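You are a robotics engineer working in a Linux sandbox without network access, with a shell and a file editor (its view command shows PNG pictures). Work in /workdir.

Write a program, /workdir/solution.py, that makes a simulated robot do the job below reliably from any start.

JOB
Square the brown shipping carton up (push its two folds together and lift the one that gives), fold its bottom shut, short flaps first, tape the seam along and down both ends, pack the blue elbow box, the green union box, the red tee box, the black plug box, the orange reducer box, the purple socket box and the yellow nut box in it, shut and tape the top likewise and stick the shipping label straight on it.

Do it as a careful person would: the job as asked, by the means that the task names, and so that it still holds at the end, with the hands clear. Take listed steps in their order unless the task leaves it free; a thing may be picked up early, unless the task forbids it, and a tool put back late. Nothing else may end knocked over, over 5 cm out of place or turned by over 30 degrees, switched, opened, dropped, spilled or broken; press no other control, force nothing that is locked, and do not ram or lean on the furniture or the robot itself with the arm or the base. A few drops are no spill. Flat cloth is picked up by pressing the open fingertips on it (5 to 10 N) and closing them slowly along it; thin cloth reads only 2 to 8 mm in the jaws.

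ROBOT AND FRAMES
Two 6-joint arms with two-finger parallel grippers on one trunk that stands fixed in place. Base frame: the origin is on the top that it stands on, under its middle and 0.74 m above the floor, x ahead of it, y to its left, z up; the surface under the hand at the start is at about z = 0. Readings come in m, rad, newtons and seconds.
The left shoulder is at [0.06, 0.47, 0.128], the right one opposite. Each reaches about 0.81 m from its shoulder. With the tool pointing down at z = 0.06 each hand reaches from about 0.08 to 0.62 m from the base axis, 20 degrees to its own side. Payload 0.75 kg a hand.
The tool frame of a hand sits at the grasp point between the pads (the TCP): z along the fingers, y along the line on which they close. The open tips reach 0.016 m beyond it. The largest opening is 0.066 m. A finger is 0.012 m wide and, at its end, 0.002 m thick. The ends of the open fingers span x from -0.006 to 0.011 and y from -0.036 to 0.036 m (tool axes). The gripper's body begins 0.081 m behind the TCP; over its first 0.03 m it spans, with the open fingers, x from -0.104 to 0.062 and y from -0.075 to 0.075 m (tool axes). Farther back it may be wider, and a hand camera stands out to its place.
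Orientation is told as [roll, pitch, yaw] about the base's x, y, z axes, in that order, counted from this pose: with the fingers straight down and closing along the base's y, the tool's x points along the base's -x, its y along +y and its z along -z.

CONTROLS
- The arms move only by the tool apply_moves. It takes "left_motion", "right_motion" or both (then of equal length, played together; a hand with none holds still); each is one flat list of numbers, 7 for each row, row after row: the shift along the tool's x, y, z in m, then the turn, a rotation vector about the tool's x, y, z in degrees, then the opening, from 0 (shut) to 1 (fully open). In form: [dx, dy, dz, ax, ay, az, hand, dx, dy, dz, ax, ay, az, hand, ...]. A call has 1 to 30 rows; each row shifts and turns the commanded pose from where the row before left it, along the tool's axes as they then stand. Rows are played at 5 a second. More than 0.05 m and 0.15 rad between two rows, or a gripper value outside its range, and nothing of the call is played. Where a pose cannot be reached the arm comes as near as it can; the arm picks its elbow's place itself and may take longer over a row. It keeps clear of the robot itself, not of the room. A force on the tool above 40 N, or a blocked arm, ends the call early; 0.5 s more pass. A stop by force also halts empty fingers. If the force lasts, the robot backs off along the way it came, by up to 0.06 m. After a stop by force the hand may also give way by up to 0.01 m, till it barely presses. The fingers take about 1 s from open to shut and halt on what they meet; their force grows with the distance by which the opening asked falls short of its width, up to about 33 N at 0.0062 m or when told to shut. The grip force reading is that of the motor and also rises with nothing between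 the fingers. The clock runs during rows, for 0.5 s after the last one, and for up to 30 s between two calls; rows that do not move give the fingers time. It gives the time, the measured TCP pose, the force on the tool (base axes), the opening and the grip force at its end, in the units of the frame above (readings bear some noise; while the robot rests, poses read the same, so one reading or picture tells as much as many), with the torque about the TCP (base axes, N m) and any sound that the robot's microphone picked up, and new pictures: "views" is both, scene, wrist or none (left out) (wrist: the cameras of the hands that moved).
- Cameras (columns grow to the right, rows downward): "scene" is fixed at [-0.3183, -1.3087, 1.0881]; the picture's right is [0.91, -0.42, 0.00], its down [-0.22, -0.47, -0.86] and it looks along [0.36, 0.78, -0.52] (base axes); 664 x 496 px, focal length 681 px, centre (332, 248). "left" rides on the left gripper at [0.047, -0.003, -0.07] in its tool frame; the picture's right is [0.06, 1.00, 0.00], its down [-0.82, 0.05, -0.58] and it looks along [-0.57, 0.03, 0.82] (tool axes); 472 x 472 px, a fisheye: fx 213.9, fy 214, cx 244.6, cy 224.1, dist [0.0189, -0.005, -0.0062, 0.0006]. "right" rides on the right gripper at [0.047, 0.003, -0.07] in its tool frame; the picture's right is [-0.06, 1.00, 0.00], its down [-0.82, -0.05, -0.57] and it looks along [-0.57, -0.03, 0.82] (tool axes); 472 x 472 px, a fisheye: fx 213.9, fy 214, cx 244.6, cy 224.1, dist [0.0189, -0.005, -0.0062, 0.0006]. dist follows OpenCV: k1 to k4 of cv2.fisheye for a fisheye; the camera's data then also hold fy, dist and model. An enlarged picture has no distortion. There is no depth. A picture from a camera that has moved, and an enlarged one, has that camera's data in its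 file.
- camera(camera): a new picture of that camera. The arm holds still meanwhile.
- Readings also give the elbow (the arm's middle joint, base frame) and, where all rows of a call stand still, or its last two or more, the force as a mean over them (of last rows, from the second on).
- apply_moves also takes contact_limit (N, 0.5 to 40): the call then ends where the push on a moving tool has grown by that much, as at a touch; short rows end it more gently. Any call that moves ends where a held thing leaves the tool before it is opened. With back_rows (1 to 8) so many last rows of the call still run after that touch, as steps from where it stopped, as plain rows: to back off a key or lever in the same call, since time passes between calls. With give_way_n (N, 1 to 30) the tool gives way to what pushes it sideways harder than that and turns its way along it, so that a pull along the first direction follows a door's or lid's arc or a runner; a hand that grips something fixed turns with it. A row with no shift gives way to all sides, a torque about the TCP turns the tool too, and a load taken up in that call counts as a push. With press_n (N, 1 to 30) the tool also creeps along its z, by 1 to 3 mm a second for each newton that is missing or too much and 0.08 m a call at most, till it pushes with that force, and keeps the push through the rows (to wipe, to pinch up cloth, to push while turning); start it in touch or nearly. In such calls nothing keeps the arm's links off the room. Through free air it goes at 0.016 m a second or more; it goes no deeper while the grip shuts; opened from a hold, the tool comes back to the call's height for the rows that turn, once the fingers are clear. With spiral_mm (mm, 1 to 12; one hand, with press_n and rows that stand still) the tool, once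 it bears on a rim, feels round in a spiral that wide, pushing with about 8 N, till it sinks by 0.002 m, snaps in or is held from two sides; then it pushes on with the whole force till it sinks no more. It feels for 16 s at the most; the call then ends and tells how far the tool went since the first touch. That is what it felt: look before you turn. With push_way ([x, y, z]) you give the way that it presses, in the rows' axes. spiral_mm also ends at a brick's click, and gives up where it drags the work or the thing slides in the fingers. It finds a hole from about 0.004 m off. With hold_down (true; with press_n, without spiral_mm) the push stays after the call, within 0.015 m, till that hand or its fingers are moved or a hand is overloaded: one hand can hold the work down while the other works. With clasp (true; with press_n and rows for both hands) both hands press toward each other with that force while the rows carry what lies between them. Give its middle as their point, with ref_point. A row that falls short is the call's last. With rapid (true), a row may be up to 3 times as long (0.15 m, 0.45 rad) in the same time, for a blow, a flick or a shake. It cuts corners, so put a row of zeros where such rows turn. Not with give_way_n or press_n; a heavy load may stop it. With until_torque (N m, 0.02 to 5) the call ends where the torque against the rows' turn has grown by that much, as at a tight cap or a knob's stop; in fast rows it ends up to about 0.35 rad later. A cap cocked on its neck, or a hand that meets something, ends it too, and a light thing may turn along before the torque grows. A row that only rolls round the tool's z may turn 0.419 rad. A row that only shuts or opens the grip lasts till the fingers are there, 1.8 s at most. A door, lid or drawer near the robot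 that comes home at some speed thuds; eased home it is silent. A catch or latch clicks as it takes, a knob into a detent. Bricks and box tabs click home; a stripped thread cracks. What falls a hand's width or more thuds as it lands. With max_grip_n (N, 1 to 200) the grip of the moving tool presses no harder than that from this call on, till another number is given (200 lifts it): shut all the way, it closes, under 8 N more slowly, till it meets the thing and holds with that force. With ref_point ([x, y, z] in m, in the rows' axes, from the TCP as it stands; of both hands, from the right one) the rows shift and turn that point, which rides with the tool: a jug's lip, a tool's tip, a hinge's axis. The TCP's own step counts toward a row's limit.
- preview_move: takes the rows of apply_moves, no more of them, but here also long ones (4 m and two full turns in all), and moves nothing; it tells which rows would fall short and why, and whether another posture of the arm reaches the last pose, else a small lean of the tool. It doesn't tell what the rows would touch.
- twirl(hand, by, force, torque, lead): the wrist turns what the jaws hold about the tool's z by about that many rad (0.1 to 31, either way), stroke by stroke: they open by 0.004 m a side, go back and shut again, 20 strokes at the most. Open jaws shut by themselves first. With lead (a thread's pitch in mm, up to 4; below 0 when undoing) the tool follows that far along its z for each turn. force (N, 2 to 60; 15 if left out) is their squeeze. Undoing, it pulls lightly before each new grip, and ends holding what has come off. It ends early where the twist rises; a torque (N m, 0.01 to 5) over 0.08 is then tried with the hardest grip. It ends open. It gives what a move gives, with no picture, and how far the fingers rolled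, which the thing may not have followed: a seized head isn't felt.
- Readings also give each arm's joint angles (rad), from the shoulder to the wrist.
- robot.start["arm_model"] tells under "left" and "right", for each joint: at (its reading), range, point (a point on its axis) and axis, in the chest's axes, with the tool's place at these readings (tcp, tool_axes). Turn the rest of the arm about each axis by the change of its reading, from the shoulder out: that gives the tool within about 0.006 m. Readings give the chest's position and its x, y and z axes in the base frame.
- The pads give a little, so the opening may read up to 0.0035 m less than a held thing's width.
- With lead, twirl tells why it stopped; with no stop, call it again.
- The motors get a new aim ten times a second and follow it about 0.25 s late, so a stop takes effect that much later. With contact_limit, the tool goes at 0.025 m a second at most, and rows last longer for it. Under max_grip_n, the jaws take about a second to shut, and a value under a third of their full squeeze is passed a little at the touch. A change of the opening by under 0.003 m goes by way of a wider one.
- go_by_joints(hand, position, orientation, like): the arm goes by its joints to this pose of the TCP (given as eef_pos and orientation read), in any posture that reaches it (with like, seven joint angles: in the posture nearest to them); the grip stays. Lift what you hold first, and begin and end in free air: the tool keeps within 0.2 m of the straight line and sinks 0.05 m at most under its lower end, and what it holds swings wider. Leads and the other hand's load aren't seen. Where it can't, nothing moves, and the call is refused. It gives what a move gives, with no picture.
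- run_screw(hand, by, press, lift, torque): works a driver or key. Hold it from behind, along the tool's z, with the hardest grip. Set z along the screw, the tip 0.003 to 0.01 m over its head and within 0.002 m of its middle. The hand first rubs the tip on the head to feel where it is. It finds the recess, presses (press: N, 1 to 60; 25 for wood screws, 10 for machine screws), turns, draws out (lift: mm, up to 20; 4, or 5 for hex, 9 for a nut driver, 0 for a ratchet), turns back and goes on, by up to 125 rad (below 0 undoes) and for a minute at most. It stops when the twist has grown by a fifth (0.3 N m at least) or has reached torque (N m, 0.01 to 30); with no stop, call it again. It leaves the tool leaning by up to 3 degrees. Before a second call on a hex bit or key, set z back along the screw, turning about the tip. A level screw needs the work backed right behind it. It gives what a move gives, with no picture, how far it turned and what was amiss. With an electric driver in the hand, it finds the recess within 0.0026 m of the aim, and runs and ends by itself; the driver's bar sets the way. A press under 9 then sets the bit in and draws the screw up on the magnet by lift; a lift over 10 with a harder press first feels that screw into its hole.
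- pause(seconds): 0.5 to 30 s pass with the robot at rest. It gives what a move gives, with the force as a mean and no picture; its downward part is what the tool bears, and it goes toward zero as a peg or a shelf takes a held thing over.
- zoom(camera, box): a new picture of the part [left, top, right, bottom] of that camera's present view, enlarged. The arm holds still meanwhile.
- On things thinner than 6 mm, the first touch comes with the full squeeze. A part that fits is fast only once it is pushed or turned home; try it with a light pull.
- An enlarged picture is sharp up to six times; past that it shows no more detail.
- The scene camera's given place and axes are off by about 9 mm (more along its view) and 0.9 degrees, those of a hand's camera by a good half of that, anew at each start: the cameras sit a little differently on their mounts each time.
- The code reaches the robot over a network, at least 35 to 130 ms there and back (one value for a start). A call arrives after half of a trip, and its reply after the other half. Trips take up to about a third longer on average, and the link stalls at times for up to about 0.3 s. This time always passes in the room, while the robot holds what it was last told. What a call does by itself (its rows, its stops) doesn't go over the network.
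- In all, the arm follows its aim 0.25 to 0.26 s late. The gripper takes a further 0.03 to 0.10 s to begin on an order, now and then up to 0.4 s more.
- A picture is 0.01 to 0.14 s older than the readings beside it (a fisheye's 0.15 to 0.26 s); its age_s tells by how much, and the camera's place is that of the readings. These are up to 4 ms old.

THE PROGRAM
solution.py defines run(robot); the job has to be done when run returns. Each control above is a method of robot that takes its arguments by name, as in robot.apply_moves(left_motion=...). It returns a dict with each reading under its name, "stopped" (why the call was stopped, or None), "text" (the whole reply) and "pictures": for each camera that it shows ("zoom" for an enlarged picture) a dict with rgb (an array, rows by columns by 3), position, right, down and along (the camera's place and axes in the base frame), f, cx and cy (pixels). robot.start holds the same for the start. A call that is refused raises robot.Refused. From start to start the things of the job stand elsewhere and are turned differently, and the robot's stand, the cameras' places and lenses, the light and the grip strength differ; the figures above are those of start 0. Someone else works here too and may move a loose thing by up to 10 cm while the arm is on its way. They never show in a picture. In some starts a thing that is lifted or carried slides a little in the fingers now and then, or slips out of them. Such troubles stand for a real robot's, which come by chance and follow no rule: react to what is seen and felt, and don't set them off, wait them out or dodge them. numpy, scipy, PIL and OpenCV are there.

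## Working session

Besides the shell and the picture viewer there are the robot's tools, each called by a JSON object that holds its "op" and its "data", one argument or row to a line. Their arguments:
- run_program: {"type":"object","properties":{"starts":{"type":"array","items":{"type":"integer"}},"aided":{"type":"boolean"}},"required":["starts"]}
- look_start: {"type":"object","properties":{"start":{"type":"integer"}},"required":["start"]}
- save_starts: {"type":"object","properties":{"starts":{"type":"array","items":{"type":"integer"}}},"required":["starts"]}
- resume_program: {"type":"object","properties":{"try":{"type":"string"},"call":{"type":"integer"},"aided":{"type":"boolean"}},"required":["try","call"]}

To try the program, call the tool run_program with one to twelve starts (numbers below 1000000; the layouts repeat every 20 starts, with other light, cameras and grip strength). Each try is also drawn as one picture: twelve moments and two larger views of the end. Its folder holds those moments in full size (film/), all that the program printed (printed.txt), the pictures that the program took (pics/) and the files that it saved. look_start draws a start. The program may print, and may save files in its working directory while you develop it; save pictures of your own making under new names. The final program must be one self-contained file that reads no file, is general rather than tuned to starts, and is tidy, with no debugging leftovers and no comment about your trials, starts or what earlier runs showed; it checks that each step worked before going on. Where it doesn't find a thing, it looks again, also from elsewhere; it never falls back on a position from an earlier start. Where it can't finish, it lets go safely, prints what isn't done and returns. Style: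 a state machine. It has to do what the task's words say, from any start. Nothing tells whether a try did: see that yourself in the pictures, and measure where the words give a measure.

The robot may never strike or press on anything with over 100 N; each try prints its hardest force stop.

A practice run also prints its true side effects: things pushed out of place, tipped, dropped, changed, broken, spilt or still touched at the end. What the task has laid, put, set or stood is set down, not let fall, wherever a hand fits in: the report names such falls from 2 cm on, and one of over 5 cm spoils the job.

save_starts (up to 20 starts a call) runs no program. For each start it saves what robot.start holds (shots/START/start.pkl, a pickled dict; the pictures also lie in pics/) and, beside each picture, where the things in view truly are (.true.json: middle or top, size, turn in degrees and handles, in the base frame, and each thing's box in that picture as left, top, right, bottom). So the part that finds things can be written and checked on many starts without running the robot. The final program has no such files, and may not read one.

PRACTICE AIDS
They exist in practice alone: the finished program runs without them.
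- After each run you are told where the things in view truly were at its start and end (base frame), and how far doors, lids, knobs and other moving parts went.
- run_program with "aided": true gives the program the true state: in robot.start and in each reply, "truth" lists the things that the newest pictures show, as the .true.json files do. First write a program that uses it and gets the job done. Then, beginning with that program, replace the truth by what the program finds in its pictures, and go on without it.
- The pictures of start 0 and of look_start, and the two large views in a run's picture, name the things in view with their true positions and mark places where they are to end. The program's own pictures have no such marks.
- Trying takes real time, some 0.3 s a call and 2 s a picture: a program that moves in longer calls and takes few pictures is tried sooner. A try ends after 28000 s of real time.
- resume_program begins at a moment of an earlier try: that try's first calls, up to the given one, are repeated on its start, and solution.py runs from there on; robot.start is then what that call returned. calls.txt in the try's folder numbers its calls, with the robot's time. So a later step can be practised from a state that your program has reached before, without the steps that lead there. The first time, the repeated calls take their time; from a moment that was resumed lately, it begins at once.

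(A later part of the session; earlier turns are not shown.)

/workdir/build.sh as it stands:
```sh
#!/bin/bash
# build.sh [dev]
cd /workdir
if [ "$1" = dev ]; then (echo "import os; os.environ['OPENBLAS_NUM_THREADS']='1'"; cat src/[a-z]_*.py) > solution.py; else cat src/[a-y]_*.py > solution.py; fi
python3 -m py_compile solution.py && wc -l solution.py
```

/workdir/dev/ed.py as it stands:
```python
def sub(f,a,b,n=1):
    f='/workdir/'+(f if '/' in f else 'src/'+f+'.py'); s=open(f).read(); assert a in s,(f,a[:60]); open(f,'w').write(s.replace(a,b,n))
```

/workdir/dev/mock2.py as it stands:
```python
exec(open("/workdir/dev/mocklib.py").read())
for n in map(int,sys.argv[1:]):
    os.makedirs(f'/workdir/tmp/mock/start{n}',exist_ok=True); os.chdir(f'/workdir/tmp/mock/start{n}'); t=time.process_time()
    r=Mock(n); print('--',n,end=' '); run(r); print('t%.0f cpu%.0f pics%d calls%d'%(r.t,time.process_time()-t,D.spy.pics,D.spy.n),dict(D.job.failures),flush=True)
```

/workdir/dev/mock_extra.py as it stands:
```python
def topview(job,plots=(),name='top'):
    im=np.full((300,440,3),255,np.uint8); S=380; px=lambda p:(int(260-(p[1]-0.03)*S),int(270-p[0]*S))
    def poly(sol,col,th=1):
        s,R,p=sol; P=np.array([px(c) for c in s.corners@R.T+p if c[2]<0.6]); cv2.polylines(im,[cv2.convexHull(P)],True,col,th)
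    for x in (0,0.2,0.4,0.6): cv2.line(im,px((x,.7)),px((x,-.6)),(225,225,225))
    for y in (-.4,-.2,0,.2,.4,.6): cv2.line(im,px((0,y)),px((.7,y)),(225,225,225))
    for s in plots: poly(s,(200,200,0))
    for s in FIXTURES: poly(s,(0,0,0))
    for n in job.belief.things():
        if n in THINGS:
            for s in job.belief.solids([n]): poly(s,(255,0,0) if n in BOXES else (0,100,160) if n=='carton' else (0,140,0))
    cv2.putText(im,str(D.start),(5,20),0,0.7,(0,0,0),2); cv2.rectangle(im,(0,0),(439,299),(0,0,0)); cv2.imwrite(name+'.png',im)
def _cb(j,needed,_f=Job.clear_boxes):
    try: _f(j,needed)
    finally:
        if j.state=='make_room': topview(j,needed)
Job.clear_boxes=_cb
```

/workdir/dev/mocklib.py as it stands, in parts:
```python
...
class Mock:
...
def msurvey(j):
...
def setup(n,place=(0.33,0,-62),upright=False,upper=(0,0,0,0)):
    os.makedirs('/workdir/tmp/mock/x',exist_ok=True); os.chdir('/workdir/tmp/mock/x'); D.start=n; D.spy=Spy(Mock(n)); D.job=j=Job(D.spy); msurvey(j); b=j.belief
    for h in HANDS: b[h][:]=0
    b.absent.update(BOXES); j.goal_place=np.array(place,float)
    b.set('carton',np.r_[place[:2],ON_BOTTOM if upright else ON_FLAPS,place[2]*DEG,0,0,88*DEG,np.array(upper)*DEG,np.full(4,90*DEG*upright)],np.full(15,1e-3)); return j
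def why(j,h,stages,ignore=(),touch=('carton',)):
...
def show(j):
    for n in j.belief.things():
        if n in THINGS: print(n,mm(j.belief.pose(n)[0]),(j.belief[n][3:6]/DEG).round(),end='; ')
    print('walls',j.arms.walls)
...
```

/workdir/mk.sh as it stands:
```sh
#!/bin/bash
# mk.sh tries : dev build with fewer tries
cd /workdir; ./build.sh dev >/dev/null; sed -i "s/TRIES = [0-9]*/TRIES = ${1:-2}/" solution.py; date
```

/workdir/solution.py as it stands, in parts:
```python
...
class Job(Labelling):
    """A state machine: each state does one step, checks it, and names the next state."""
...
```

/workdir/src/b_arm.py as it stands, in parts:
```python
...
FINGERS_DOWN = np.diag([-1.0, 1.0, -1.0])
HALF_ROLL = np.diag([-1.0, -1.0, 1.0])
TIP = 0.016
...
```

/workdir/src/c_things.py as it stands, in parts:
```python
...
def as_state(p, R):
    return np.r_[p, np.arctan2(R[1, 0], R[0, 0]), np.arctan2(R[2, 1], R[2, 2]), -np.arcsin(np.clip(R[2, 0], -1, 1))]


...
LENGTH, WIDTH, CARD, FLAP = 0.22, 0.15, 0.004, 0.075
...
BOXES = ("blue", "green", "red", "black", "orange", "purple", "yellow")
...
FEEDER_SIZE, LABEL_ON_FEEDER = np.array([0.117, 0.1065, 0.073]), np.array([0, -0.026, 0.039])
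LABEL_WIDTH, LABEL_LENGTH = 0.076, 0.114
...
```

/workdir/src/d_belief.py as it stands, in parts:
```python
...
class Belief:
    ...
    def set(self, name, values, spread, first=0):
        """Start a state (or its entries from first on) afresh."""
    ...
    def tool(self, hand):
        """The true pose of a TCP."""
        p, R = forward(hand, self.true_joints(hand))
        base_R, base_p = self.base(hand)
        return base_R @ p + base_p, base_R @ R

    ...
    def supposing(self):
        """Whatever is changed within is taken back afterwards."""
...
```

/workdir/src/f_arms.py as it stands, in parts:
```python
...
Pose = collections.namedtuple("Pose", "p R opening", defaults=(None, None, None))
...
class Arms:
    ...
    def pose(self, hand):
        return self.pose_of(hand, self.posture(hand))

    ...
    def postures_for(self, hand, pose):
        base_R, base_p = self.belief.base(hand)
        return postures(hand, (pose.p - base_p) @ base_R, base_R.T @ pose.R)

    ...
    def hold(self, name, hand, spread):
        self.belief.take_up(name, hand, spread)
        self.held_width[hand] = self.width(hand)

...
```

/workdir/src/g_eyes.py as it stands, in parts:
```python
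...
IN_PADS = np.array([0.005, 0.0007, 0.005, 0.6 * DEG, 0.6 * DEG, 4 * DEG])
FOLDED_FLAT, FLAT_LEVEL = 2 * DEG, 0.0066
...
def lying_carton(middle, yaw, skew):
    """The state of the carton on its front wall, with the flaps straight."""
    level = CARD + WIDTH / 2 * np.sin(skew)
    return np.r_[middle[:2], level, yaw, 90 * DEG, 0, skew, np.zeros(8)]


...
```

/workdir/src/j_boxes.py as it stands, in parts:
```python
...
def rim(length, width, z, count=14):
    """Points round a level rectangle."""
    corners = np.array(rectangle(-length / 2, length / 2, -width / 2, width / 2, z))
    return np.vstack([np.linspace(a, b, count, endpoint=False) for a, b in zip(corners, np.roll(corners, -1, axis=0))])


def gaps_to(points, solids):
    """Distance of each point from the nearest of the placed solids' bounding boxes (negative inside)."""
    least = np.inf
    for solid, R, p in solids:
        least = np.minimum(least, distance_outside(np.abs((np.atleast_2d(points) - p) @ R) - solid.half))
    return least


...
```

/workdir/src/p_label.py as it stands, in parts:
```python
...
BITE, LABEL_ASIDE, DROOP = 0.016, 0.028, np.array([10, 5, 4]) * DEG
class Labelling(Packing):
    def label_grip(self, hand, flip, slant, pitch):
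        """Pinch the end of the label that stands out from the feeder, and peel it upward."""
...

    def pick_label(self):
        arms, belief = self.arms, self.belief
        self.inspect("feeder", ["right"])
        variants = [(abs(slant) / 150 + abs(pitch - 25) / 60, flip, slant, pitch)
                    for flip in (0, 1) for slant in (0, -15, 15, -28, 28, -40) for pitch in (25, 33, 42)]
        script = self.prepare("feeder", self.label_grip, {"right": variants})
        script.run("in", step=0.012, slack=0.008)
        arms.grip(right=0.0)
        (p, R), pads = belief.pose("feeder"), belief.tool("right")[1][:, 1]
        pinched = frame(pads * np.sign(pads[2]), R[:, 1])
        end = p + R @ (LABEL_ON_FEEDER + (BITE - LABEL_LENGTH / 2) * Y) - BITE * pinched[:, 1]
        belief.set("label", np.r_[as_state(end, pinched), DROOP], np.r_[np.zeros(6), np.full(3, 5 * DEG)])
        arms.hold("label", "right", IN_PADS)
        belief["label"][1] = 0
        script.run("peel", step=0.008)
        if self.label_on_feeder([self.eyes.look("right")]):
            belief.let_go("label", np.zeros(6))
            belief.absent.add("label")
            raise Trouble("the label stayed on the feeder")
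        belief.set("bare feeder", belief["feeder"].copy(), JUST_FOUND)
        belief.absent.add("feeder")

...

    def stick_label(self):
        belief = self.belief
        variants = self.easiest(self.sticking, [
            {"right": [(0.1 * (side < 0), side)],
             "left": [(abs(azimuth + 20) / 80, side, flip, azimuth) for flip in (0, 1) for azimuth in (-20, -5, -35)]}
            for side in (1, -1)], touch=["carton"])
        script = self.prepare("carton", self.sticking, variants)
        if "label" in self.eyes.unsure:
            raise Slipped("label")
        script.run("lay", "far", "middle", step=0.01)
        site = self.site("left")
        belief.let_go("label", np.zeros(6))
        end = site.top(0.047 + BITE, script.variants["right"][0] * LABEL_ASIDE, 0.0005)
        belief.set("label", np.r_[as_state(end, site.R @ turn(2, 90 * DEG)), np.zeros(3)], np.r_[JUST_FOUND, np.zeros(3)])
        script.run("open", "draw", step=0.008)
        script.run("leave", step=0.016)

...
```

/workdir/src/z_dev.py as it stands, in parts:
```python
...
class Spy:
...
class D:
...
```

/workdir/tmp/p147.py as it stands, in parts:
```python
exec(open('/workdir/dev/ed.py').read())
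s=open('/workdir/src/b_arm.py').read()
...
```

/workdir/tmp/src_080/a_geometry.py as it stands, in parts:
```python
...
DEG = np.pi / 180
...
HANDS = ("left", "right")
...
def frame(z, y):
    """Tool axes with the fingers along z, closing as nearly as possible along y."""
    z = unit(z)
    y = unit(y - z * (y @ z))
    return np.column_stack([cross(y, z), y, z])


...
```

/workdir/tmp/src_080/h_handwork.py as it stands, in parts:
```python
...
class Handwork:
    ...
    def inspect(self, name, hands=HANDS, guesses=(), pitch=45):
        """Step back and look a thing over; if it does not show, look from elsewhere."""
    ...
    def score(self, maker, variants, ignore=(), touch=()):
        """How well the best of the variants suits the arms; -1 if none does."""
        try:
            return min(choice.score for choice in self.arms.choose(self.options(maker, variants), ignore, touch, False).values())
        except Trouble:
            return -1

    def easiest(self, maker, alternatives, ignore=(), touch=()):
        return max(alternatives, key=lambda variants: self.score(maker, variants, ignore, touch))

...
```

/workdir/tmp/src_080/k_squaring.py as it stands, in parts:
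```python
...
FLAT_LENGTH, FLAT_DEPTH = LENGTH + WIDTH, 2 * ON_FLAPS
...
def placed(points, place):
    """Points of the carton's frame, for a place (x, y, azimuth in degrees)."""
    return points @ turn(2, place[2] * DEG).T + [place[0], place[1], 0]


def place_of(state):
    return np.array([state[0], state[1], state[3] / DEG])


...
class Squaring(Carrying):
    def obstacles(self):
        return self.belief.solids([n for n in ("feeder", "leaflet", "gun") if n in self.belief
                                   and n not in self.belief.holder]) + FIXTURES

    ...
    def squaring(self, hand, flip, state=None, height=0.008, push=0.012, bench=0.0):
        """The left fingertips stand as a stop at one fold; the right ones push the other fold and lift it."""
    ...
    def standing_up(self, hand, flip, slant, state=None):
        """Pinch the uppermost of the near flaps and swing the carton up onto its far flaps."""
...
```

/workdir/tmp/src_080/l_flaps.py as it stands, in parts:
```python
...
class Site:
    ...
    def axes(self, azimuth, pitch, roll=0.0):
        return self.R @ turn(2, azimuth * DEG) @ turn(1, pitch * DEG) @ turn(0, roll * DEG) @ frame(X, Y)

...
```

```bash
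cd /workdir; cat > tmp/p148.py <<'E'
exec(open('/workdir/dev/ed.py').read())
sub('b_arm','HALF_ROLL = ','FINGERS_LEVEL = frame(X, Y)\nHALF_ROLL = ')
sub('l_flaps','@ frame(X, Y)','@ FINGERS_LEVEL')
sub('p_label','''    def pick_label(self):
        arms, belief = self.arms, self.belief
        self.inspect("feeder", ["right"])
        variants = [(abs(slant) / 150 + abs(pitch - 25) / 60, flip, slant, pitch)
                    for flip in (0, 1) for slant in (0, -15, 15, -28, 28, -40) for pitch in (25, 33, 42)]
''','''    def pinch(self, tool_p, tool_R):
        """Note that the right hand, at this pose, holds the end of the label."""
        (p, R), pads = self.belief.pose("feeder"), tool_R[:, 1]
        axes = frame(pads * np.sign(pads[2]), R[:, 1])
        end = p + R @ (LABEL_ON_FEEDER + (BITE - LABEL_LENGTH / 2) * Y) - BITE * axes[:, 1]
        self.belief.set("label", np.r_[as_state((end - tool_p) @ tool_R * [1, 0, 1], tool_R.T @ axes), DROOP],
                        np.r_[IN_PADS, np.full(3, 5 * DEG)])
        self.belief.holder["label"] = "right"

    def ease_of_sticking(self, flip, slant):
        with self.belief.supposing():
            self.pinch(*self.label_grip("right", flip, slant, 25)["in"][-1][:2])
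            return max(self.score(self.sticking, variants, touch=["carton"]) for variants in self.STICKINGS)

    def pick_label(self):
        arms, belief = self.arms, self.belief
        self.inspect("feeder", ["right"])
        variants = []
        for flip, slant in itertools.product((0, 1), (0, -15, 15, -28, 28, -40)):
            cost = abs(slant) / 150 + 2 * max(0, 0.6 - self.ease_of_sticking(flip, slant))
            variants += [(cost + abs(pitch - 25) / 60, flip, slant, pitch) for pitch in (25, 33, 42)]
''')
sub('p_label','''        (p, R), pads = belief.pose("feeder"), belief.tool("right")[1][:, 1]
        pinched = frame(pads * np.sign(pads[2]), R[:, 1])
        end = p + R @ (LABEL_ON_FEEDER + (BITE - LABEL_LENGTH / 2) * Y) - BITE * pinched[:, 1]
        belief.set("label", np.r_[as_state(end, pinched), DROOP], np.r_[np.zeros(6), np.full(3, 5 * DEG)])
        arms.hold("label", "right", IN_PADS)
        belief["label"][1] = 0
''','''        self.pinch(*belief.tool("right"))
        arms.held_width["right"] = 0.0
''')
sub('p_label','''    def stick_label(self):
        belief = self.belief
        variants = self.easiest(self.sticking, [
            {"right": [(0.1 * (side < 0), side)],
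             "left": [(abs(azimuth + 20) / 80, side, flip, azimuth) for flip in (0, 1) for azimuth in (-20, -5, -35)]}
            for side in (1, -1)], touch=["carton"])
''','''    STICKINGS = [{"right": [(0.1 * (side < 0), side)],
                  "left": [(abs(azimuth + 20) / 80, side, flip, azimuth) for flip in (0, 1) for azimuth in (-20, -5, -35)]}
                 for side in (1, -1)]

    def stick_label(self):
        belief = self.belief
        variants = self.easiest(self.sticking, self.STICKINGS, touch=["carton"])
''')
E
python3 tmp/p148.py; grep -n "IN_PADS" src/*.py | head -3; cat > tmp/t18.py <<'E'
exec(open("/workdir/dev/mocklib.py").read())
for n,pl in [(16,(0.35,0.06,-38)),(16,(0.37,0.1,-34)),(16,(0.33,0.04,-42)),(0,(0.33,-0.02,-54)),(0,(0.29,-0.06,-66)),(3,(0.31,-0.04,-62)),(3,(0.29,0.1,-50)),(5,(0.35,0.02,-70))]:
    j=setup(n,pl,True,(90,90,90,90))
    print(n,pl,[[round(float(j.ease_of_sticking(f,s)),2) for s in (28,15,0,-15,-28,-40)] for f in (0,1)])
E
python3 tmp/t18.py
```

```text
src/g_eyes.py:5:IN_PADS = np.array([0.005, 0.0007, 0.005, 0.6 * DEG, 0.6 * DEG, 4 * DEG])
src/g_eyes.py:182:        best = max((self.trial(name, state, IN_PADS, views) for state in starts), key=lambda t: t.score)
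src/g_eyes.py:184:            self.belief.set(name, best.state, IN_PADS)
16 (0.35, 0.06, -38) [[-1.0, -1.0, -1.0, 0.86, 0.92, 0.84], [-1.0, -1.0, -1.0, 0.83, 0.93, 0.56]]
16 (0.37, 0.1, -34) [[-1.0, -1.0, -1.0, -1.0, 0.86, 0.85], [-1.0, -1.0, -1.0, -1.0, 0.83, 0.84]]
16 (0.33, 0.04, -42) [[-1.0, -1.0, 0.85, 0.96, 0.92, 0.48], [-1.0, -1.0, -1.0, 0.93, 0.94, 0.48]]
0 (0.33, -0.02, -54) [[-1.0, 0.86, 0.96, 0.97, 0.92, 0.48], [-1.0, 0.09, 0.72, 0.94, 0.94, 0.49]]
0 (0.29, -0.06, -66) [[0.76, 0.65, 0.19, -1.0, -1.0, -1.0], [-1.0, 0.36, 0.22, -1.0, -1.0, -1.0]]
3 (0.31, -0.04, -62) [[0.69, 0.86, 0.97, 0.97, 0.92, 0.48], [-0.05, 0.45, 0.94, 0.95, 0.95, 0.49]]
3 (0.29, 0.1, -50) [[-1.0, -1.0, 0.03, 0.03, 0.03, 0.03], [-1.0, -1.0, 0.03, 0.03, 0.03, 0.03]]
5 (0.35, 0.02, -70) [[0.8, 0.96, 0.96, 0.96, 0.83, 0.47], [-1.0, 0.65, 0.93, 0.94, 0.76, 0.44]]
```

```bash
cd /workdir; rm -rf tmp/mock/start*/ck_*; (timeout 550 python3 dev/mock2.py 16 17 3 > tmp/m1.txt 2>&1 &  timeout 550 python3 dev/mock2.py 18 19 1 > tmp/m2.txt 2>&1; wait); cat tmp/m1.txt tmp/m2.txt | cut -c1-250; echo '{"truth":1,"snap":["peel","lay","draw","middle","tear"],"stop":[]}' > tmp/cfg.json; ./mk.sh 3
```

```text
-- 16 make_room: there is no room to open the carton
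make_room: there is no room to open the carton
make_room: there is no room to open the carton
make_room: there is no room to open the carton
make_room: there is no room to open the carton
Not done: square the carton, fold the bottom, tape the bottom, pack the boxes, fold the top, tape the top, stick the label on straight and flat
t15 cpu124 pics12 calls10 {('make_room', 'bottom', 0): 5}
-- 17 The carton is packed, sealed and labelled.
t865 cpu53 pics174 calls322 {}
-- 3 The carton is packed, sealed and labelled.
t877 cpu29 pics174 calls325 {}
-- 18 The carton is packed, sealed and labelled.
t843 cpu20 pics180 calls331 {}
-- 19 The carton is packed, sealed and labelled.
t848 cpu31 pics174 calls322 {}
-- 1 The carton is packed, sealed and labelled.
t861 cpu60 pics185 calls337 {}
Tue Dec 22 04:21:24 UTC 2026
```

```bash
cd /workdir; cat tmp/mock/start16/log.txt | cut -c1-200 | head -30; cat src/k_squaring.py
```

```text
#0 t0 ===== survey cpu 1 pics 0 real 0
#4 t3 ===== make_room cpu 1 pics 0 real 0
#4 t3    place ('fold', 'tape') [  0.31   0.04 -46.  ] [0.77, 0.23] 22.2s
#4 t3 TROUBLE flat_place:70 < make_room:103 < do_make_room:30 :: there is no room to open the carton
#4 t3 ===== recover cpu 24 pics 0 real 24
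#4 t3 ===== make_room cpu 24 pics 0 real 24
#4 t3   go l 0.98  q[-0.9 -0.4  2.2  0.   0.8 -0. ] r 0.97  q[ 1.1  0.2  1.5 -0.   0.9  0. ]
#5 t6    place ('fold', 'tape') [  0.31   0.04 -46.  ] [0.77, 0.24] 23.9s
#5 t6 TROUBLE flat_place:70 < make_room:103 < do_make_room:30 :: there is no room to open the carton
#5 t6 ===== recover cpu 49 pics 3 real 49
#5 t6 ===== make_room cpu 49 pics 3 real 49
#5 t6   go l 1.00  q[-0.9 -0.4  2.2  0.   0.8 -0. ] r 1.00  q[ 1.1  0.2  1.5 -0.   0.9  0. ]
#6 t7    place ('fold', 'tape') [  0.31   0.04 -46.  ] [0.77, 0.24] 26.1s
#6 t7 TROUBLE flat_place:70 < make_room:103 < do_make_room:30 :: there is no room to open the carton
#6 t7 ===== recover cpu 77 pics 6 real 77
#6 t7 ===== make_room cpu 77 pics 6 real 77
#6 t7   go l 1.00  q[-0.9 -0.4  2.2  0.   0.8 -0. ] r 1.00  q[ 1.1  0.2  1.5 -0.   0.9  0. ]
#7 t8    place ('fold', 'tape') [  0.31   0.04 -46.  ] [0.77, 0.24] 21.9s
#7 t8 TROUBLE flat_place:70 < make_room:103 < do_make_room:30 :: there is no room to open the carton
#7 t8 ===== recover cpu 99 pics 9 real 100
#7 t8 ===== make_room cpu 99 pics 9 real 100
#7 t8   go l 1.00  q[-0.9 -0.4  2.2  0.   0.8 -0. ] r 1.00  q[ 1.1  0.2  1.5 -0.   0.9  0. ]
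#8 t9    place ('fold', 'tape') [  0.31   0.04 -46.  ] [0.77, 0.24] 23.9s
#8 t9 TROUBLE flat_place:70 < make_room:103 < do_make_room:30 :: there is no room to open the carton
#8 t9 ===== recover cpu 125 pics 12 real 125
#8 t9 ===== give_up cpu 125 pics 12 real 125
#10 t15 END cpu 125 pics 12 real 125 {('make_room', 'bottom', 0): 5}
# ---------------------------------------------------------------- squaring the carton up

FLAT_LENGTH, FLAT_DEPTH = LENGTH + WIDTH, 2 * ON_FLAPS
RAISED, OVERFOLD, SQUARE_ENOUGH = 80, 48, 75
POP_FORCE, WRIST_YIELD = 23.0, 0.45


def placed(points, place):
    """Points of the carton's frame, for a place (x, y, azimuth in degrees)."""
    return points @ turn(2, place[2] * DEG).T + [place[0], place[1], 0]


def place_of(state):
    return np.array([state[0], state[1], state[3] / DEG])


def standing_carton(place, upright, long=0, short=0, skew=np.pi / 2):
    """The state of the carton on its shut bottom, or else bottom up on its straight top flaps."""
    return np.r_[place[:2], ON_BOTTOM if upright else ON_FLAPS, place[2] * DEG, 0, 0, skew,
                 np.array([long, short] * 2 + [90 * upright] * 4) * DEG]


def carton_noise(shift=0.0, yaw=0.0, skew=0.0, upper=(0, 0, 0, 0), tilt=0.0, lift=0.0):
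    return np.r_[shift, shift, lift, np.array([yaw, tilt, tilt, skew, *upper]) * DEG]


class Squaring(Carrying):
    def obstacles(self):
        return self.belief.solids([n for n in ("feeder", "leaflet", "gun") if n in self.belief
                                   and n not in self.belief.holder]) + FIXTURES

    def work_plots(self):
        return [plot(np.r_[self.goal_place[:2], 0], (self.goal_place[2] + turned) * DEG, 0.36, 0.2) for turned in (0, 45, 90, 135)]

    def flat_plots(self, place):
        """The bench that is needed for sliding the flat carton to a place and for the left hand beside it."""
        start = place_of(self.belief["carton"])
        stops = [start + t * (place - start) for t in (0.25, 0.6, 1)]
        plots = [plot(np.r_[stop[:2], 0], stop[2] * DEG, FLAT_LENGTH + 0.012, FLAT_DEPTH + 0.012) for stop in stops]
        return plots + [plot(placed(-(FLAT_LENGTH / 2 + 0.06) * X, place), place[2] * DEG, 0.13, 0.05)]

    def flat_place(self):
        """Where the flat carton is best opened: near where it lies, with room for both hands at its folds."""
        belief, obstacles = self.belief, self.obstacles()
        start, outline = place_of(belief["carton"]), rim(FLAT_LENGTH, FLAT_DEPTH, 0.008)
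        boxes = np.array([belief.pose(name)[0] for name in BOXES])
        now = gaps_to(placed(outline, start), obstacles).min()
        ranked = []
        for place in [start, *map(np.array, itertools.product((0.27, 0.3, 0.33), np.arange(0, 0.25, 0.02), range(-110, -69, 10)))]:
            gaps = [gaps_to(placed(outline, start + t * (place - start)), obstacles).min() for t in (0.2, 0.5, 1)]
            beside = gaps_to(placed(np.array([[FLAT_LENGTH / 2 + 0.08, 0, 0.05]]), place), obstacles)[0]
            if min(gaps) > min(now, 0.008) - 0.002 and gaps[2] > 0.012 and beside > 0.03:
                moved = norm((place - start) / [0.2, 0.2, 50])
                ranked.append((moved + 0.5 * (moved > 0) + 0.25 * (gaps_to(boxes, self.flat_plots(place)) < 0.03).sum(), place))
        best = None
        for cost, place in sorted(ranked, key=lambda r: r[0])[:120]:
            if best is not None and cost > best[0]:
                break
            flat = lying_carton(place, place[2] * DEG, FOLDED_FLAT)
            opened = lying_carton(placed(-WIDTH / 2 * X, place), place[2] * DEG, 85 * DEG)
            score = self.score(lambda h, *v: self.squaring(h, *v, flat), self.FLIPS, ("carton", *BOXES))
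            if score > 0:
                score = min(score, self.score(lambda h, *v: self.standing_up(h, *v, opened), self.PINCHES, ("carton", *BOXES)))
            if score < 0:
                continue
            cost += 2.5 * max(0, 0.75 - score)
            if best is None or cost < best[0]:
                best = cost, place
        if best is None:
            raise Trouble("there is no room to open the carton")
        return best[1]

    def sliding(self, hand, lean, roll, goal):
        start = place_of(self.belief["carton"])

        def at(t, z):
            place = start + t * (goal - start)
            R = turn(2, place[2] * DEG) @ turn(1, -lean * SIDE[hand] * DEG) @ turn(2, roll * DEG) @ FINGERS_DOWN
            return tip_pose(placed(np.array([-0.105 * SIDE[hand], 0, z]), place), R, 0.03)

        top = 2 * CARD + 0.001
        return {"hover": [at(0, 0.08)], "down": [at(0, 0.03), at(0, top)],
                "slide": [at(t, top) for t in (0.5, 1)], "leave": [at(1, 0.08)]}

    def slide_flat(self, goal):
        """Drag the flat carton with both hands' fingertips pressed on it."""
        arms = self.arms
        variants = [(abs(lean - 15) / 100, lean, roll, goal) for lean in (15, 0, 25) for roll in (0, 180, 90, -90)]
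        script = self.prepare("carton", self.sliding, dict.fromkeys(HANDS, variants))
        script.run("down")
        self.bear_down(HANDS, 0.0035)
        sunk = {h: arms.pose(h).p[2] - script.stages[h]["down"][-1].p[2] for h in HANDS}
        state = self.belief["carton"]
        way = norm(goal[:2] - state[:2])
        self.belief.loosen("carton", carton_noise(0.005 + 0.1 * way, 3))
        state[[0, 1, 3]] = goal * [1, 1, DEG]
        arms.follow(step=0.01, **{h: [pose._replace(p=pose.p + sunk[h] * Z) for pose in script.stages[h]["slide"]] for h in HANDS})
        script.run("leave", step=0.025)
        self.inspect("carton")

    def make_room(self):
        """Carry boxes aside and slide the flat carton to where both of its folds can be reached."""
        goal = self.flat_place()
        for _ in range(3):
            self.clear_boxes(self.flat_plots(goal) + self.work_plots())
            if norm((place_of(self.belief["carton"]) - goal) / [0.015, 0.012, 5]) < 1:
                return
            self.slide_flat(goal)
        raise Trouble("the flat carton does not slide to its place")

    FLIPS = dict.fromkeys(HANDS, [(0, False), (0, True)])

    def squaring(self, hand, flip, state=None, height=0.008, push=0.012, bench=0.0):
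        """The left fingertips stand as a stop at one fold; the right ones push the other fold and lift it."""
        state = self.belief["carton"] if state is None else state
        u = heading(state[3] / DEG)
        left_fold = state[:3] * FLAT - (LENGTH + WIDTH * np.cos(state[SKEW])) / 2 * u + bench * Z
        pivot = left_fold + (LENGTH - 0.007) * u
        R = rolled(frame(heading(state[3] / DEG + 90 - 90 * SIDE[hand], 55), -u), flip)

        def at(origin, along, z):
            return tip_pose(origin + along * u + z * Z, R, 0.0)

        def arc(radius, angles):
            return [at(pivot, radius * np.cos(a * DEG), radius * np.sin(a * DEG)) for a in angles]

        if hand == "left":
            over = arc(LENGTH + 0.001, 180 - np.linspace(0, OVERFOLD, 9))
            return {"hover": [at(left_fold, -0.012, 0.07)], "down": [at(left_fold, -0.008, 0.02), at(left_fold, -0.008, 0.0)],
                    "over": over[1:-1], "farther": over[-1:], "back": over[-2::-1], "leave": [at(left_fold, -0.035, 0.07), at(left_fold, -0.03, 0.15)]}
        fold = pivot + WIDTH * np.cos(state[SKEW]) * u
        upright = arc(0.143, [RAISED])[0]
        pressed = height + WRIST_YIELD * push
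        return {"hover": [at(fold, 0.025, 0.07)], "down": [at(fold, 0.025, 0.02), at(fold, 0.025, 0.0)],
                "meet": [at(fold, 0.025, height + 0.003), at(fold, 0.025, height), at(fold, 0.001, height)],
                "push": [at(fold, -push, pressed)],
                "lift": [at(fold, -push - d, pressed + z) for d, z in ((0.001, 0.012), (0.003, 0.028), (0.006, 0.04))],
                "undo": [at(fold, -0.002, height + 0.01), at(fold, 0.007, height + 0.002), at(fold, 0.025, height + 0.002)],
                "raise": arc(0.143, (30, 45, 60, 70)), "brace": [upright], "over": [], "farther": [], "back": [],
                "away": [upright._replace(p=upright.p + 0.05 * u)],
                "leave": [upright._replace(p=upright.p + 0.06 * u + 0.04 * Z)]}

    def expect_lying(self, left_fold, skew, doubt):
        """The carton lies on its front wall, opened to about this angle."""
        belief = self.belief
        yaw = belief["carton"][3]

        def state(angle):
            return lying_carton(left_fold + (LENGTH + WIDTH * np.cos(angle * DEG)) / 2 * heading(yaw / DEG), yaw, angle * DEG)

        belief.set("carton", state(skew), np.r_[carton_noise(0.004, 2, 0.5, [0.5] * 4, 0.3, 0.001), np.full(4, 0.01)])
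        belief.stretch("carton", (state(skew + doubt) - state(skew - doubt)) / 2)
        return state

    def pop(self, variants, bench, left_fold):
        """Push the folds together and lift the right one, with the fingertips at one height after another."""
        flat = self.belief["carton"].copy()
        for height in (0.008, 0.0062, 0.0097, 0.0045):
            push = 0.012
            for stages in (("meet", "push"), ("push",), ("push",)):
                script = self.script(lambda h, flip: self.squaring(h, flip, flat, height, push, bench[h]), variants)
                script.run(*stages, step=0.005)
                lacking = POP_FORCE - self.arms.reply["right_contact_force"] @ heading(flat[3] / DEG)
                if lacking < 2 or push >= 0.028:
                    break
                push = min(0.028, push + lacking / 1000)
            script.run("lift", step=0.005)
            lying = self.expect_lying(left_fold, 18, 5)
            self.glance("carton", ["right"], guesses=[lying(2), lying(9), lying(28)])
            if self.belief["carton"][SKEW] > 7 * DEG:
                return script
            script.run("undo", step=0.008)
            self.expect_lying(left_fold, 2, 1)
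        raise Trouble("the fold did not give")

    def square(self):
        """Push the folds together, lift the one that gives, and bend the walls past square so that they stay."""
        arms, belief = self.arms, self.belief
        script = self.prepare("carton", self.squaring, self.FLIPS)
        script.run("down")
        self.bear_down(HANDS, 0.002)
        bench = {h: (arms.pose(h).p + arms.pose(h).R @ TIP_AT + arms.held_back(h))[2] for h in HANDS}
        left_fold = (arms.pose("left").p + arms.pose("left").R @ TIP_AT) * FLAT
        if belief["carton"][SKEW] < 7 * DEG:
            script = self.pop(script.variants, bench, left_fold)
        self.expect_lying(left_fold, RAISED, 10)
        script.run("raise", step=0.01)
        for hold in (0.5, 30, 0.5):
            script.run("brace", "over")
            script.run("farther", step=0.005, must=False)
            arms.pause(hold)
            script.run("back", "away")
        script.run("leave", step=0.025)
        lying = self.expect_lying(left_fold, RAISED, 6)
        self.inspect("carton", guesses=[lying(angle) for angle in (2, 30, 50, 65)])
        if belief["carton"][SKEW] < SQUARE_ENOUGH * DEG:
            raise Trouble("the carton did not stay square")

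    PINCHES = {"left": [(abs(slant - 45) / 60, flip, slant) for flip in (False, True) for slant in (45, 55, 35, 65, 72)]}

    def standing_up(self, hand, flip, slant, state=None):
        """Pinch the uppermost of the near flaps and swing the carton up onto its far flaps."""
        state = self.belief["carton"] if state is None else state
        goal, skew = self.goal_place, state[SKEW]
        grip = np.array([WIDTH / 2 * np.cos(skew) - 0.025, WIDTH / 2 * np.sin(skew) + CARD / 2, LONG_HINGE + 0.044])
        foot = np.array([0, -state[2], -ON_FLAPS])
        first = state[:3] + attitude(state) @ foot
        last = placed(foot * FLAT, goal)

        def at(t, lift, opening, back=0.0):
            R = turn(2, state[3] + t * wrap(goal[2] * DEG - state[3])) @ turn(0, (1 - t) * np.pi / 2)
            dip = 8 * DEG * max(0, 1 - 3 * t)
            fingers = np.array([np.cos(slant * DEG), -np.sin(dip), -np.sin(slant * DEG)])
            tool_R = R @ rolled(frame(fingers, Y), flip)
            return Pose(first + t * (last - first) + lift * Z + R @ (grip - foot) - back * tool_R[:, 2], tool_R, opening)

        return {"hover": [at(0, 0, 0.05, 0.085)], "in": [at(0, 0, 0.05)],
                "swing": [at(t, 0.02, 0.0) for t in np.arange(1, 10) / 9], "down": [at(1, -0.001, 0.0)],
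                "open": [at(1, 0, 0.045)] * 2, "leave": [at(1, 0.03, 0.045, 0.07)]}

    def stand_up(self):
        arms, belief = self.arms, self.belief
        self.rest("right")
        script = self.prepare("carton", self.standing_up, self.PINCHES, ignore=[("carton", i) for i in range(12)])
        script.run("in", step=0.02, slack=0.008)
        arms.grip(left=0.0)
        if not 0.001 < arms.width("left") < 0.007:
            arms.grip(left=0.05)
            raise Trouble("the flap was missed")
        lying = belief["carton"].copy()
        standing = standing_carton(self.goal_place, False, skew=lying[SKEW])
        belief.set("carton", standing, np.r_[carton_noise(0.008, 5, 4, [2] * 4, 0.3, 0.001), np.full(4, 0.02)])
        self.eyes.doubts = [lying]
        script.run("swing", step=0.02)
        script.run("down", "open", "leave", step=0.015)
        self.inspect("carton")
        if abs(belief["carton"][4]) > 10 * DEG:
            raise Trouble("the carton does not stand")
```

```bash
cd /workdir; cat > tmp/t19.py <<'E'
exec(open("/workdir/dev/mocklib.py").read())
os.chdir('/workdir/tmp/mock/x'); n=16; D.start=n; D.spy=Spy(Mock(n)); D.job=j=Job(D.spy); msurvey(j); b=j.belief; show(j)
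for goal in [(0.31,0.04,-46),(0.31,0.0,-46),(0.31,0.04,-54),(0.33,0.04,-46)]:
  j.goal_place=np.array(goal,float)
  for place in [place_of(b['carton']),np.array([0.3,0.1,-90]),np.array([0.3,0.16,-90])]:
    opened = lying_carton(placed(-WIDTH / 2 * X, place), place[2] * DEG, 85 * DEG); flat = lying_carton(place, place[2] * DEG, FOLDED_FLAT)
    print(goal,place,j.score(lambda h, *v: j.squaring(h, *v, flat), j.FLIPS, ("carton", *BOXES)), j.score(lambda h, *v: j.standing_up(h, *v, opened), j.PINCHES, ("carton", *BOXES)))
    if goal==(0.31,0.04,-46):
      for c,*v in j.PINCHES['left']: print('   ',v,why(j,'left',j.standing_up('left',*v,opened),("carton",*BOXES)))
E
python3 tmp/t19.py
```

```text
carton [351 107   7] [-106.   90.    0.]; gun [ 327 -381   29] [15.  0.  0.]; feeder [ 311 -169   36] [-96.   0.   0.]; leaflet [539  30   0] [ 0.  0. 30.]; blue [272 390  18] [101.   0.   0.]; green [149 271  18] [16.  0.  0.]; red [318 492  18] [108.   0.   0.]; black [507 354  18] [-144.    0.    0.]; orange [393 340  18] [177.   0.   0.]; purple [221 511  18] [-158.    0.    0.]; yellow [403 455  18] [-96.   0.   0.]; walls [0.665 0.683]
(0.31, 0.04, -46) [   0.351    0.107 -106.   ] -1 0.0552579013406399
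    [False, 45] lost@swing1 | lost@swing4
    [False, 55] lost@swing0 | lost@swing4
    [False, 35] lost@swing2 | lost@swing4
    [False, 65] m0.07 j2@hover0 g-27@hover0 | lost@swing4
    [False, 72] m0.14 j2@hover0 g-1@hover0 | lost@swing4
    [True, 45] lost@swing1 | m0.09 j3@leave0 g-1@hover0
    [True, 55] lost@swing0 | m0.02 j3@leave0 g-23@hover0
    [True, 35] lost@swing2 | m0.06 j6@swing2 g29@hover0
    [True, 65] lost@swing4 | m-0.02 j3@swing8 g-27@hover0
    [True, 72] lost@swing4 | m-0.04 j3@swing8 g-1@hover0
(0.31, 0.04, -46) [  0.3   0.1 -90. ] -1 0.7814219561758574
    [False, 45] m0.15 j2@hover0 g-11@hover0 | m0.09 j3@leave0 g-11@hover0
    [False, 55] m0.30 j2@hover0 g29@hover0 | m0.02 j3@leave0 g29@hover0
    [False, 35] m0.04 j2@hover0 g-48@hover0 | m0.04 j2@hover0 g-48@hover0
    [False, 65] m0.45 j2@in0 g52@hover0 | m-0.02 j3@swing8 g52@hover0
    [False, 72] m0.53 j2@in0 g65@hover0 | m-0.04 j3@swing8 g65@hover0
    [True, 45] m0.10 j5@swing6 g-11@hover0 | m0.09 j3@leave0 g-11@hover0
    [True, 55] m0.04 j5@swing6 g19@hover0 | m0.02 j3@leave0 g19@hover0
    [True, 35] m0.04 j2@hover0 g-48@hover0 | m0.04 j2@hover0 g-48@hover0
    [True, 65] m0.00 j5@swing5 g28@hover0 | m-0.02 j3@swing8 g28@hover0
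    [True, 72] m-0.03 j5@swing5 g34@hover0 | m-0.04 j3@swing8 g34@hover0
(0.31, 0.04, -46) [  0.3    0.16 -90.  ] -1 0.4969403194607058
    [False, 45] m0.06 j2@hover0 g-27@hover0 | m-0.02 j4@hover0 g-27@hover0
    [False, 55] m0.16 j2@in0 g-22@hover0 | m0.02 j3@leave0 g-22@hover0
    [False, 35] out of reach
    [False, 65] m0.26 j2@in0 g2@hover0 | m-0.02 j3@swing8 g2@hover0
    [False, 72] m0.34 j2@in0 g25@hover0 | m-0.04 j3@swing8 g25@hover0
    [True, 45] m0.06 j2@hover0 g-27@hover0 | m-0.02 j4@hover0 g-27@hover0
    [True, 55] m0.03 j5@swing6 g-22@hover0 | m0.02 j3@leave0 g-22@hover0
    [True, 35] out of reach
    [True, 65] m-0.01 j5@swing6 g-15@hover0 | m-0.02 j3@swing8 g-15@hover0
    [True, 72] m-0.03 j5@swing5 g0@hover0 | m-0.04 j3@swing8 g0@hover0
(0.31, 0.0, -46) [   0.351    0.107 -106.   ] -1 0.15677523222354883
(0.31, 0.0, -46) [  0.3   0.1 -90. ] -1 0.7814219561758574
(0.31, 0.0, -46) [  0.3    0.16 -90.  ] -1 0.4969403194607058
(0.31, 0.04, -54) [   0.351    0.107 -106.   ] -1 -1
(0.31, 0.04, -54) [  0.3   0.1 -90. ] -1 0.7814219561758574
(0.31, 0.04, -54) [  0.3    0.16 -90.  ] -1 0.4969403194607058
(0.33, 0.04, -46) [   0.351    0.107 -106.   ] -1 -1
(0.33, 0.04, -46) [  0.3   0.1 -90. ] -1 0.7814219561758574
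(0.33, 0.04, -46) [  0.3    0.16 -90.  ] -1 0.4969403194607058
```

```bash
cd /workdir; cat > tmp/t19.py <<'E'
exec(open("/workdir/dev/mocklib.py").read())
os.chdir('/workdir/tmp/mock/x'); n=16; D.start=n; D.spy=Spy(Mock(n)); D.job=j=Job(D.spy); msurvey(j); b=j.belief; show(j)
j.goal_place=np.array((0.31,0.04,-46),float)
for place in [place_of(b['carton']),np.array([0.3,0.1,-90]),np.array([0.3,0.16,-90]),np.array([0.3,0.2,-90]),np.array([0.33,0.16,-70]),np.array([0.33,0.16,-110])]:
    flat = lying_carton(place, place[2] * DEG, FOLDED_FLAT)
    print(place,j.score(lambda h, *v: j.squaring(h, *v, flat), j.FLIPS, ("carton", *BOXES)))
    for h in HANDS:
      for flip in (0,1):
        st=j.squaring(h,flip,flat); poses=[p for ps in st.values() for p in ps]
        P=j.arms.postures_for(h,Pose(np.array([p.p for p in poses]),np.array([p.R for p in poses])))
        print('   ',h,flip,why(j,h,st,("carton",*BOXES)),[(np.abs(np.diff(q,axis=0)).max().round(2),np.abs(q[:,4]).min().round(2)) for q in P])
E
python3 tmp/t19.py | sed 's/np.float64//g'; grep -h "go l" runs/080_start*/log.txt | grep -i "false\|true" | head -20
```

```text
carton [351 107   7] [-106.   90.    0.]; gun [ 327 -381   29] [15.  0.  0.]; feeder [ 311 -169   36] [-96.   0.   0.]; leaflet [539  30   0] [ 0.  0. 30.]; blue [272 390  18] [101.   0.   0.]; green [149 271  18] [16.  0.  0.]; red [318 492  18] [108.   0.   0.]; black [507 354  18] [-144.    0.    0.]; orange [393 340  18] [177.   0.   0.]; purple [221 511  18] [-158.    0.    0.]; yellow [403 455  18] [-96.   0.   0.]; walls [0.665 0.683]
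[   0.351    0.107 -106.   ] -1
    left 0 m0.78 j4@leave1 g42@down1 | m0.00 j5@farther0 g42@down1 [((0.2), (1.02)), ((0.2), (1.02))]
    left 1 m0.01 j5@farther0 g42@down1 | m0.42 j4@leave1 g42@down1 [((0.2), (1.02)), ((0.2), (1.02))]
    right 0 m0.20 j6@down1 g-37@meet2 | m0.11 j3@brace0 g-37@meet2 [((0.49), (0.26)), ((0.49), (0.26))]
    right 1 m0.19 j6@down1 g-38@down1 | m0.10 j3@brace0 g-38@down1 [((0.5), (0.25)), ((0.5), (0.25))]
[  0.3   0.1 -90. ] -1
    left 0 m0.63 j2@down1 g42@down1 | lost@over5 [((0.25), (0.72)), ((6.19), (0.72))]
    left 1 lost@over5 | m0.52 j3@farther0 g42@down1 [((6.19), (0.71)), ((0.25), (0.71))]
    right 0 m0.44 j6@down1 g-51@meet1 | lost@down1 [((0.42), (0.5)), ((6.22), (0.5))]
    right 1 lost@down1 | m0.31 j3@brace0 g-51@meet1 [((6.22), (0.49)), ((0.43), (0.49))]
[  0.3    0.16 -90.  ] -1
    left 0 m0.61 j2@down1 g42@down1 | lost@farther0 [((0.27), (0.83)), ((6.19), (0.83))]
    left 1 lost@farther0 | m0.49 j4@leave1 g23@down1 [((6.19), (0.82)), ((0.27), (0.82))]
    right 0 m0.42 j6@down1 g-30@down1 | m0.11 j5@down1 g-30@down1 [((0.37), (0.48)), ((0.37), (0.48))]
    right 1 m0.11 j5@down1 g-30@down1 | m0.24 j3@brace0 g-30@down1 [((0.38), (0.47)), ((0.38), (0.47))]
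[  0.3   0.2 -90. ] -1
    left 0 m0.62 j2@down1 g42@down1 | m-0.01 j5@farther0 g42@down1 [((0.27), (0.9)), ((0.27), (0.9))]
    left 1 m-0.01 j5@farther0 g17@down1 | m0.41 j4@leave1 g17@down1 [((0.28), (0.9)), ((0.28), (0.9))]
    right 0 m0.43 j2@brace0 g-26@down1 | m0.20 j3@brace0 g-26@down1 [((0.39), (0.49)), ((0.39), (0.49))]
    right 1 m0.28 j5@down1 g-27@down1 | m0.19 j3@brace0 g-27@down1 [((0.38), (0.48)), ((0.38), (0.48))]
[  0.33   0.16 -70.  ] -1
    left 0 m0.34 j2@down1 g23@leave0 | lost@over3 [((0.41), (0.59)), ((6.15), (0.59))]
    left 1 lost@over3 | m0.32 j2@down1 g-4@down0 [((6.15), (0.59)), ((0.42), (0.59))]
    right 0 m0.01 j2@brace0 g2@down1 | lost@down1 [((0.48), (0.98)), ((6.26), (0.98))]
    right 1 lost@down1 | m0.17 j2@brace0 g0@down1 [((6.25), (0.96)), ((0.37), (0.96))]
[   0.33    0.16 -110.  ] -1
    left 0 m0.68 j4@leave1 g42@down1 | m0.17 j5@farther0 g42@down1 [((0.21), (1.11)), ((0.21), (1.11))]
    left 1 m0.17 j5@farther0 g42@back7 | m0.32 j4@leave1 g42@back7 [((0.21), (1.1)), ((0.21), (1.1))]
    right 0 m0.13 j6@down1 g-17@undo1 | m-0.03 j3@brace0 g-17@undo1 [((0.31), (0.19)), ((0.31), (0.19))]
    right 1 m0.12 j6@down1 g-12@undo1 | m-0.04 j3@brace0 g-12@undo1 [((0.31), (0.18)), ((0.31), (0.18))]
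#121 t221   go l 0.73 [True] q[-0.3 -0.1  2.3  2.4 -1.   0.3] r 0.67 [True] q[ 1.  -0.1  2.3 -2.6 -0.4  0.7]
#171 t346   go l 0.59 [False, 65] q[-2.2 -0.2  2.7  1.4  1.5 -0.9]
#124 t215   go l 0.46 [False] q[ 0.1 -0.2  2.5 -0.8  1.   0.4] r 0.59 [False] q[0.8 0.4 1.6 0.7 0.8 0.3]
#163 t317   go l 0.78 [False, 55] q[-2.1 -0.3  2.8  1.4  1.5 -0.9]
#91 t169   go l 0.77 [False] q[-0.4 -0.2  2.5 -0.8  0.7  0. ] r 0.51 [False] q[0.7 0.2 1.9 0.7 0.8 0. ]
#129 t269   go l 0.93 [False, 45] q[-2.  -0.1  2.6  1.7  1.3 -0.9]
#117 t250   go l 0.75 [False] q[-0.7 -0.   2.3 -0.8  0.6 -0.2] r 0.98 [False] q[ 0.4  0.1  2.1  0.8  0.9 -0.2]
#165 t366   go l 0.78 [False, 35] q[-1.7  0.1  2.4  2.   1.1 -1. ]
#103 t184   go l 0.46 [False] q[-0.  -0.3  2.5 -0.8  0.9  0.3] r 0.91 [False] q[0.7 0.4 1.6 0.7 0.9 0.2]
#142 t285   go l 0.95 [False, 45] q[-2.1 -0.3  2.8  1.6  1.4 -0.9]
#120 t190   go l 0.98 [False] q[-0.6 -0.4  2.6 -0.7  0.5 -0.4] r 0.98 [False] q[ 0.6  0.4  1.7  0.7  1.  -0.1]
#159 t291   go l 0.95 [False, 45] q[-2.   0.1  2.4  1.5  1.5 -0.9]
#107 t185   go l 0.79 [False] q[-0.2 -0.5  2.7 -0.8  0.8 -0. ] r 0.67 [False] q[0.7 0.4 1.6 0.7 1.  0. ]
#122 t204   go l 0.77 [False] q[-0.2 -0.5  2.7 -0.8  0.8 -0. ] r 0.30 [False] q[0.7 0.4 1.6 0.7 1.  0. ]
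#137 t223   go l 0.78 [False] q[-0.2 -0.5  2.7 -0.8  0.8 -0. ] r 0.30 [False] q[0.7 0.4 1.6 0.7 1.  0. ]
#177 t325   go l 0.95 [False, 45] q[-2.1 -0.1  2.6  1.4  1.5 -0.9]
```

```bash
cd /workdir; cat > tmp/t19.py <<'E'
exec(open("/workdir/dev/mocklib.py").read())
os.chdir('/workdir/tmp/mock/x'); n=16; D.start=n; D.spy=Spy(Mock(n)); D.job=j=Job(D.spy); msurvey(j); b=j.belief; show(j)
j.goal_place=np.array((0.31,0.04,-46),float)
for x in (0.24,0.27,0.3,0.33,0.36,0.39):
  for y in (0.14,0.16,0.18,0.2,0.22,0.24,0.26):
    out=[]
    for az in (-120,-110,-100,-90,-80,-70,-60):
      place=np.array([x,y,az]); flat = lying_carton(place, place[2] * DEG, FOLDED_FLAT); opened = lying_carton(placed(-WIDTH / 2 * X, place), place[2] * DEG, 85 * DEG)
      g=gaps_to(placed(rim(FLAT_LENGTH, FLAT_DEPTH, 0.008),place), j.obstacles()).min()
      s=j.score(lambda h, *v: j.squaring(h, *v, flat), j.FLIPS, ("carton", *BOXES))
      out.append('   .      ' if s<0 or g<0.012 else '%5.2f/%4.1f'%(s,j.score(lambda h, *v: j.standing_up(h, *v, opened), j.PINCHES, ("carton", *BOXES))))
    print(x,'%.2f'%y,*out)
E
python3 tmp/t19.py | sed 's/np.float64//g'
```

```text
carton [351 107   7] [-106.   90.    0.]; gun [ 327 -381   29] [15.  0.  0.]; feeder [ 311 -169   36] [-96.   0.   0.]; leaflet [539  30   0] [ 0.  0. 30.]; blue [272 390  18] [101.   0.   0.]; green [149 271  18] [16.  0.  0.]; red [318 492  18] [108.   0.   0.]; black [507 354  18] [-144.    0.    0.]; orange [393 340  18] [177.   0.   0.]; purple [221 511  18] [-158.    0.    0.]; yellow [403 455  18] [-96.   0.   0.]; walls [0.665 0.683]
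0.24 0.14    .        0.31/-1.0    .          .          .          .          .      
0.24 0.16  0.01/-1.0  0.07/-1.0    .          .          .          .          .      
0.24 0.18  0.01/-1.0  0.25/-1.0    .          .          .          .          .      
0.24 0.20  0.01/-1.0  0.74/-1.0    .          .          .          .          .      
0.24 0.22  0.00/-1.0  0.91/-1.0    .          .          .          .          .      
0.24 0.24  0.00/-1.0    .          .          .          .          .          .      
0.24 0.26    .          .          .          .          .          .          .      
0.27 0.14  0.49/-1.0    .          .          .          .          .          .      
0.27 0.16  0.57/-1.0  0.36/-1.0    .          .          .          .          .      
0.27 0.18  0.90/-1.0  0.54/-1.0    .          .          .          .          .      
0.27 0.20  0.95/-1.0  0.72/-1.0  0.09/-1.0    .          .          .          .      
0.27 0.22  0.95/-1.0  0.90/-1.0  0.82/-1.0    .          .          .          .      
0.27 0.24  0.32/-1.0  0.96/-1.0  0.93/-1.0    .          .          .          .      
0.27 0.26    .          .          .          .          .          .          .      
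0.3 0.14  0.65/-1.0    .          .          .          .          .          .      
0.3 0.16  0.68/-1.0  0.18/-1.0    .          .          .          .          .      
0.3 0.18  0.68/-1.0  0.58/-1.0    .          .          .          .          .      
0.3 0.20  0.95/-1.0  0.75/-1.0    .          .          .          .          .      
0.3 0.22  0.95/-1.0  0.93/-1.0  0.42/-1.0    .          .          .          .      
0.3 0.24    .          .          .          .          .          .          .      
0.3 0.26    .          .          .          .          .          .          .      
0.33 0.14    .          .          .          .          .          .          .      
0.33 0.16  0.79/-1.0    .          .          .          .          .          .      
0.33 0.18  0.96/-1.0    .          .          .          .          .          .      
0.33 0.20  0.96/-1.0  0.43/-1.0    .          .          .          .          .      
0.33 0.22  0.77/-1.0  0.96/-1.0    .          .          .          .          .      
0.33 0.24    .          .          .          .          .          .          .      
0.33 0.26    .          .          .          .          .          .          .      
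0.36 0.14    .          .          .          .          .          .          .      
0.36 0.16    .          .          .          .          .          .          .      
0.36 0.18    .          .          .          .          .          .          .      
0.36 0.20  0.96/-1.0    .          .          .          .          .          .      
0.36 0.22    .          .          .          .          .          .          .      
0.36 0.24    .          .          .          .          .          .          .      
0.36 0.26    .          .          .          .          .          .          .      
0.39 0.14    .          .          .          .          .          .          .      
0.39 0.16    .          .          .          .          .          .          .      
0.39 0.18    .          .          .          .          .          .          .      
0.39 0.20    .          .          .          .          .          .          .      
0.39 0.22    .          .          .          .          .          .          .      
0.39 0.24    .          .          .          .          .          .          .      
0.39 0.26    .          .          .          .          .          .          .      
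```

{"op": "look_start", "data": {
  "start": 16
}}

```text
time_s: 0.0
left_eef_pos: [0.3581, 0.4123, 0.2383]
left_orientation: [0.003, 0.008, 0.0]
left_contact_force: [-0.9, -0.8, -0.4]
left_ft_torque: [-0.03, -0.01, -0.01]
left_width: 0.0661
left_grasp_force: 0.0
left_joint angles: [0.194, -0.178, 0.0, 1.733, -0.002, 1.595, 0.192]
left_elbow: [0.0647, 0.4696, 0.4349]
right_eef_pos: [0.3958, -0.4693, 0.2041]
right_orientation: [0.002, 0.012, 0.003]
right_contact_force: [0.0, 0.4, -1.0]
right_ft_torque: [0.0, -0.03, -0.01]
right_width: 0.0661
right_grasp_force: 0.1
right_joint angles: [0.0, -0.066, 0.0, 1.73, 0.002, 1.491, -0.005]
right_elbow: [0.099, -0.4692, 0.4296]
chest position: [-0.0001, 0.0001, 0.128]
chest axes: [[1.0, 0.0, 0.0], [0.0, 1.0, 0.0], [0.0, 0.0, 1.0]]
pictures: runs/082_start16/pics/000_scene.png, runs/082_start16/pics/000_right.png, runs/082_start16/pics/000_left.png
```

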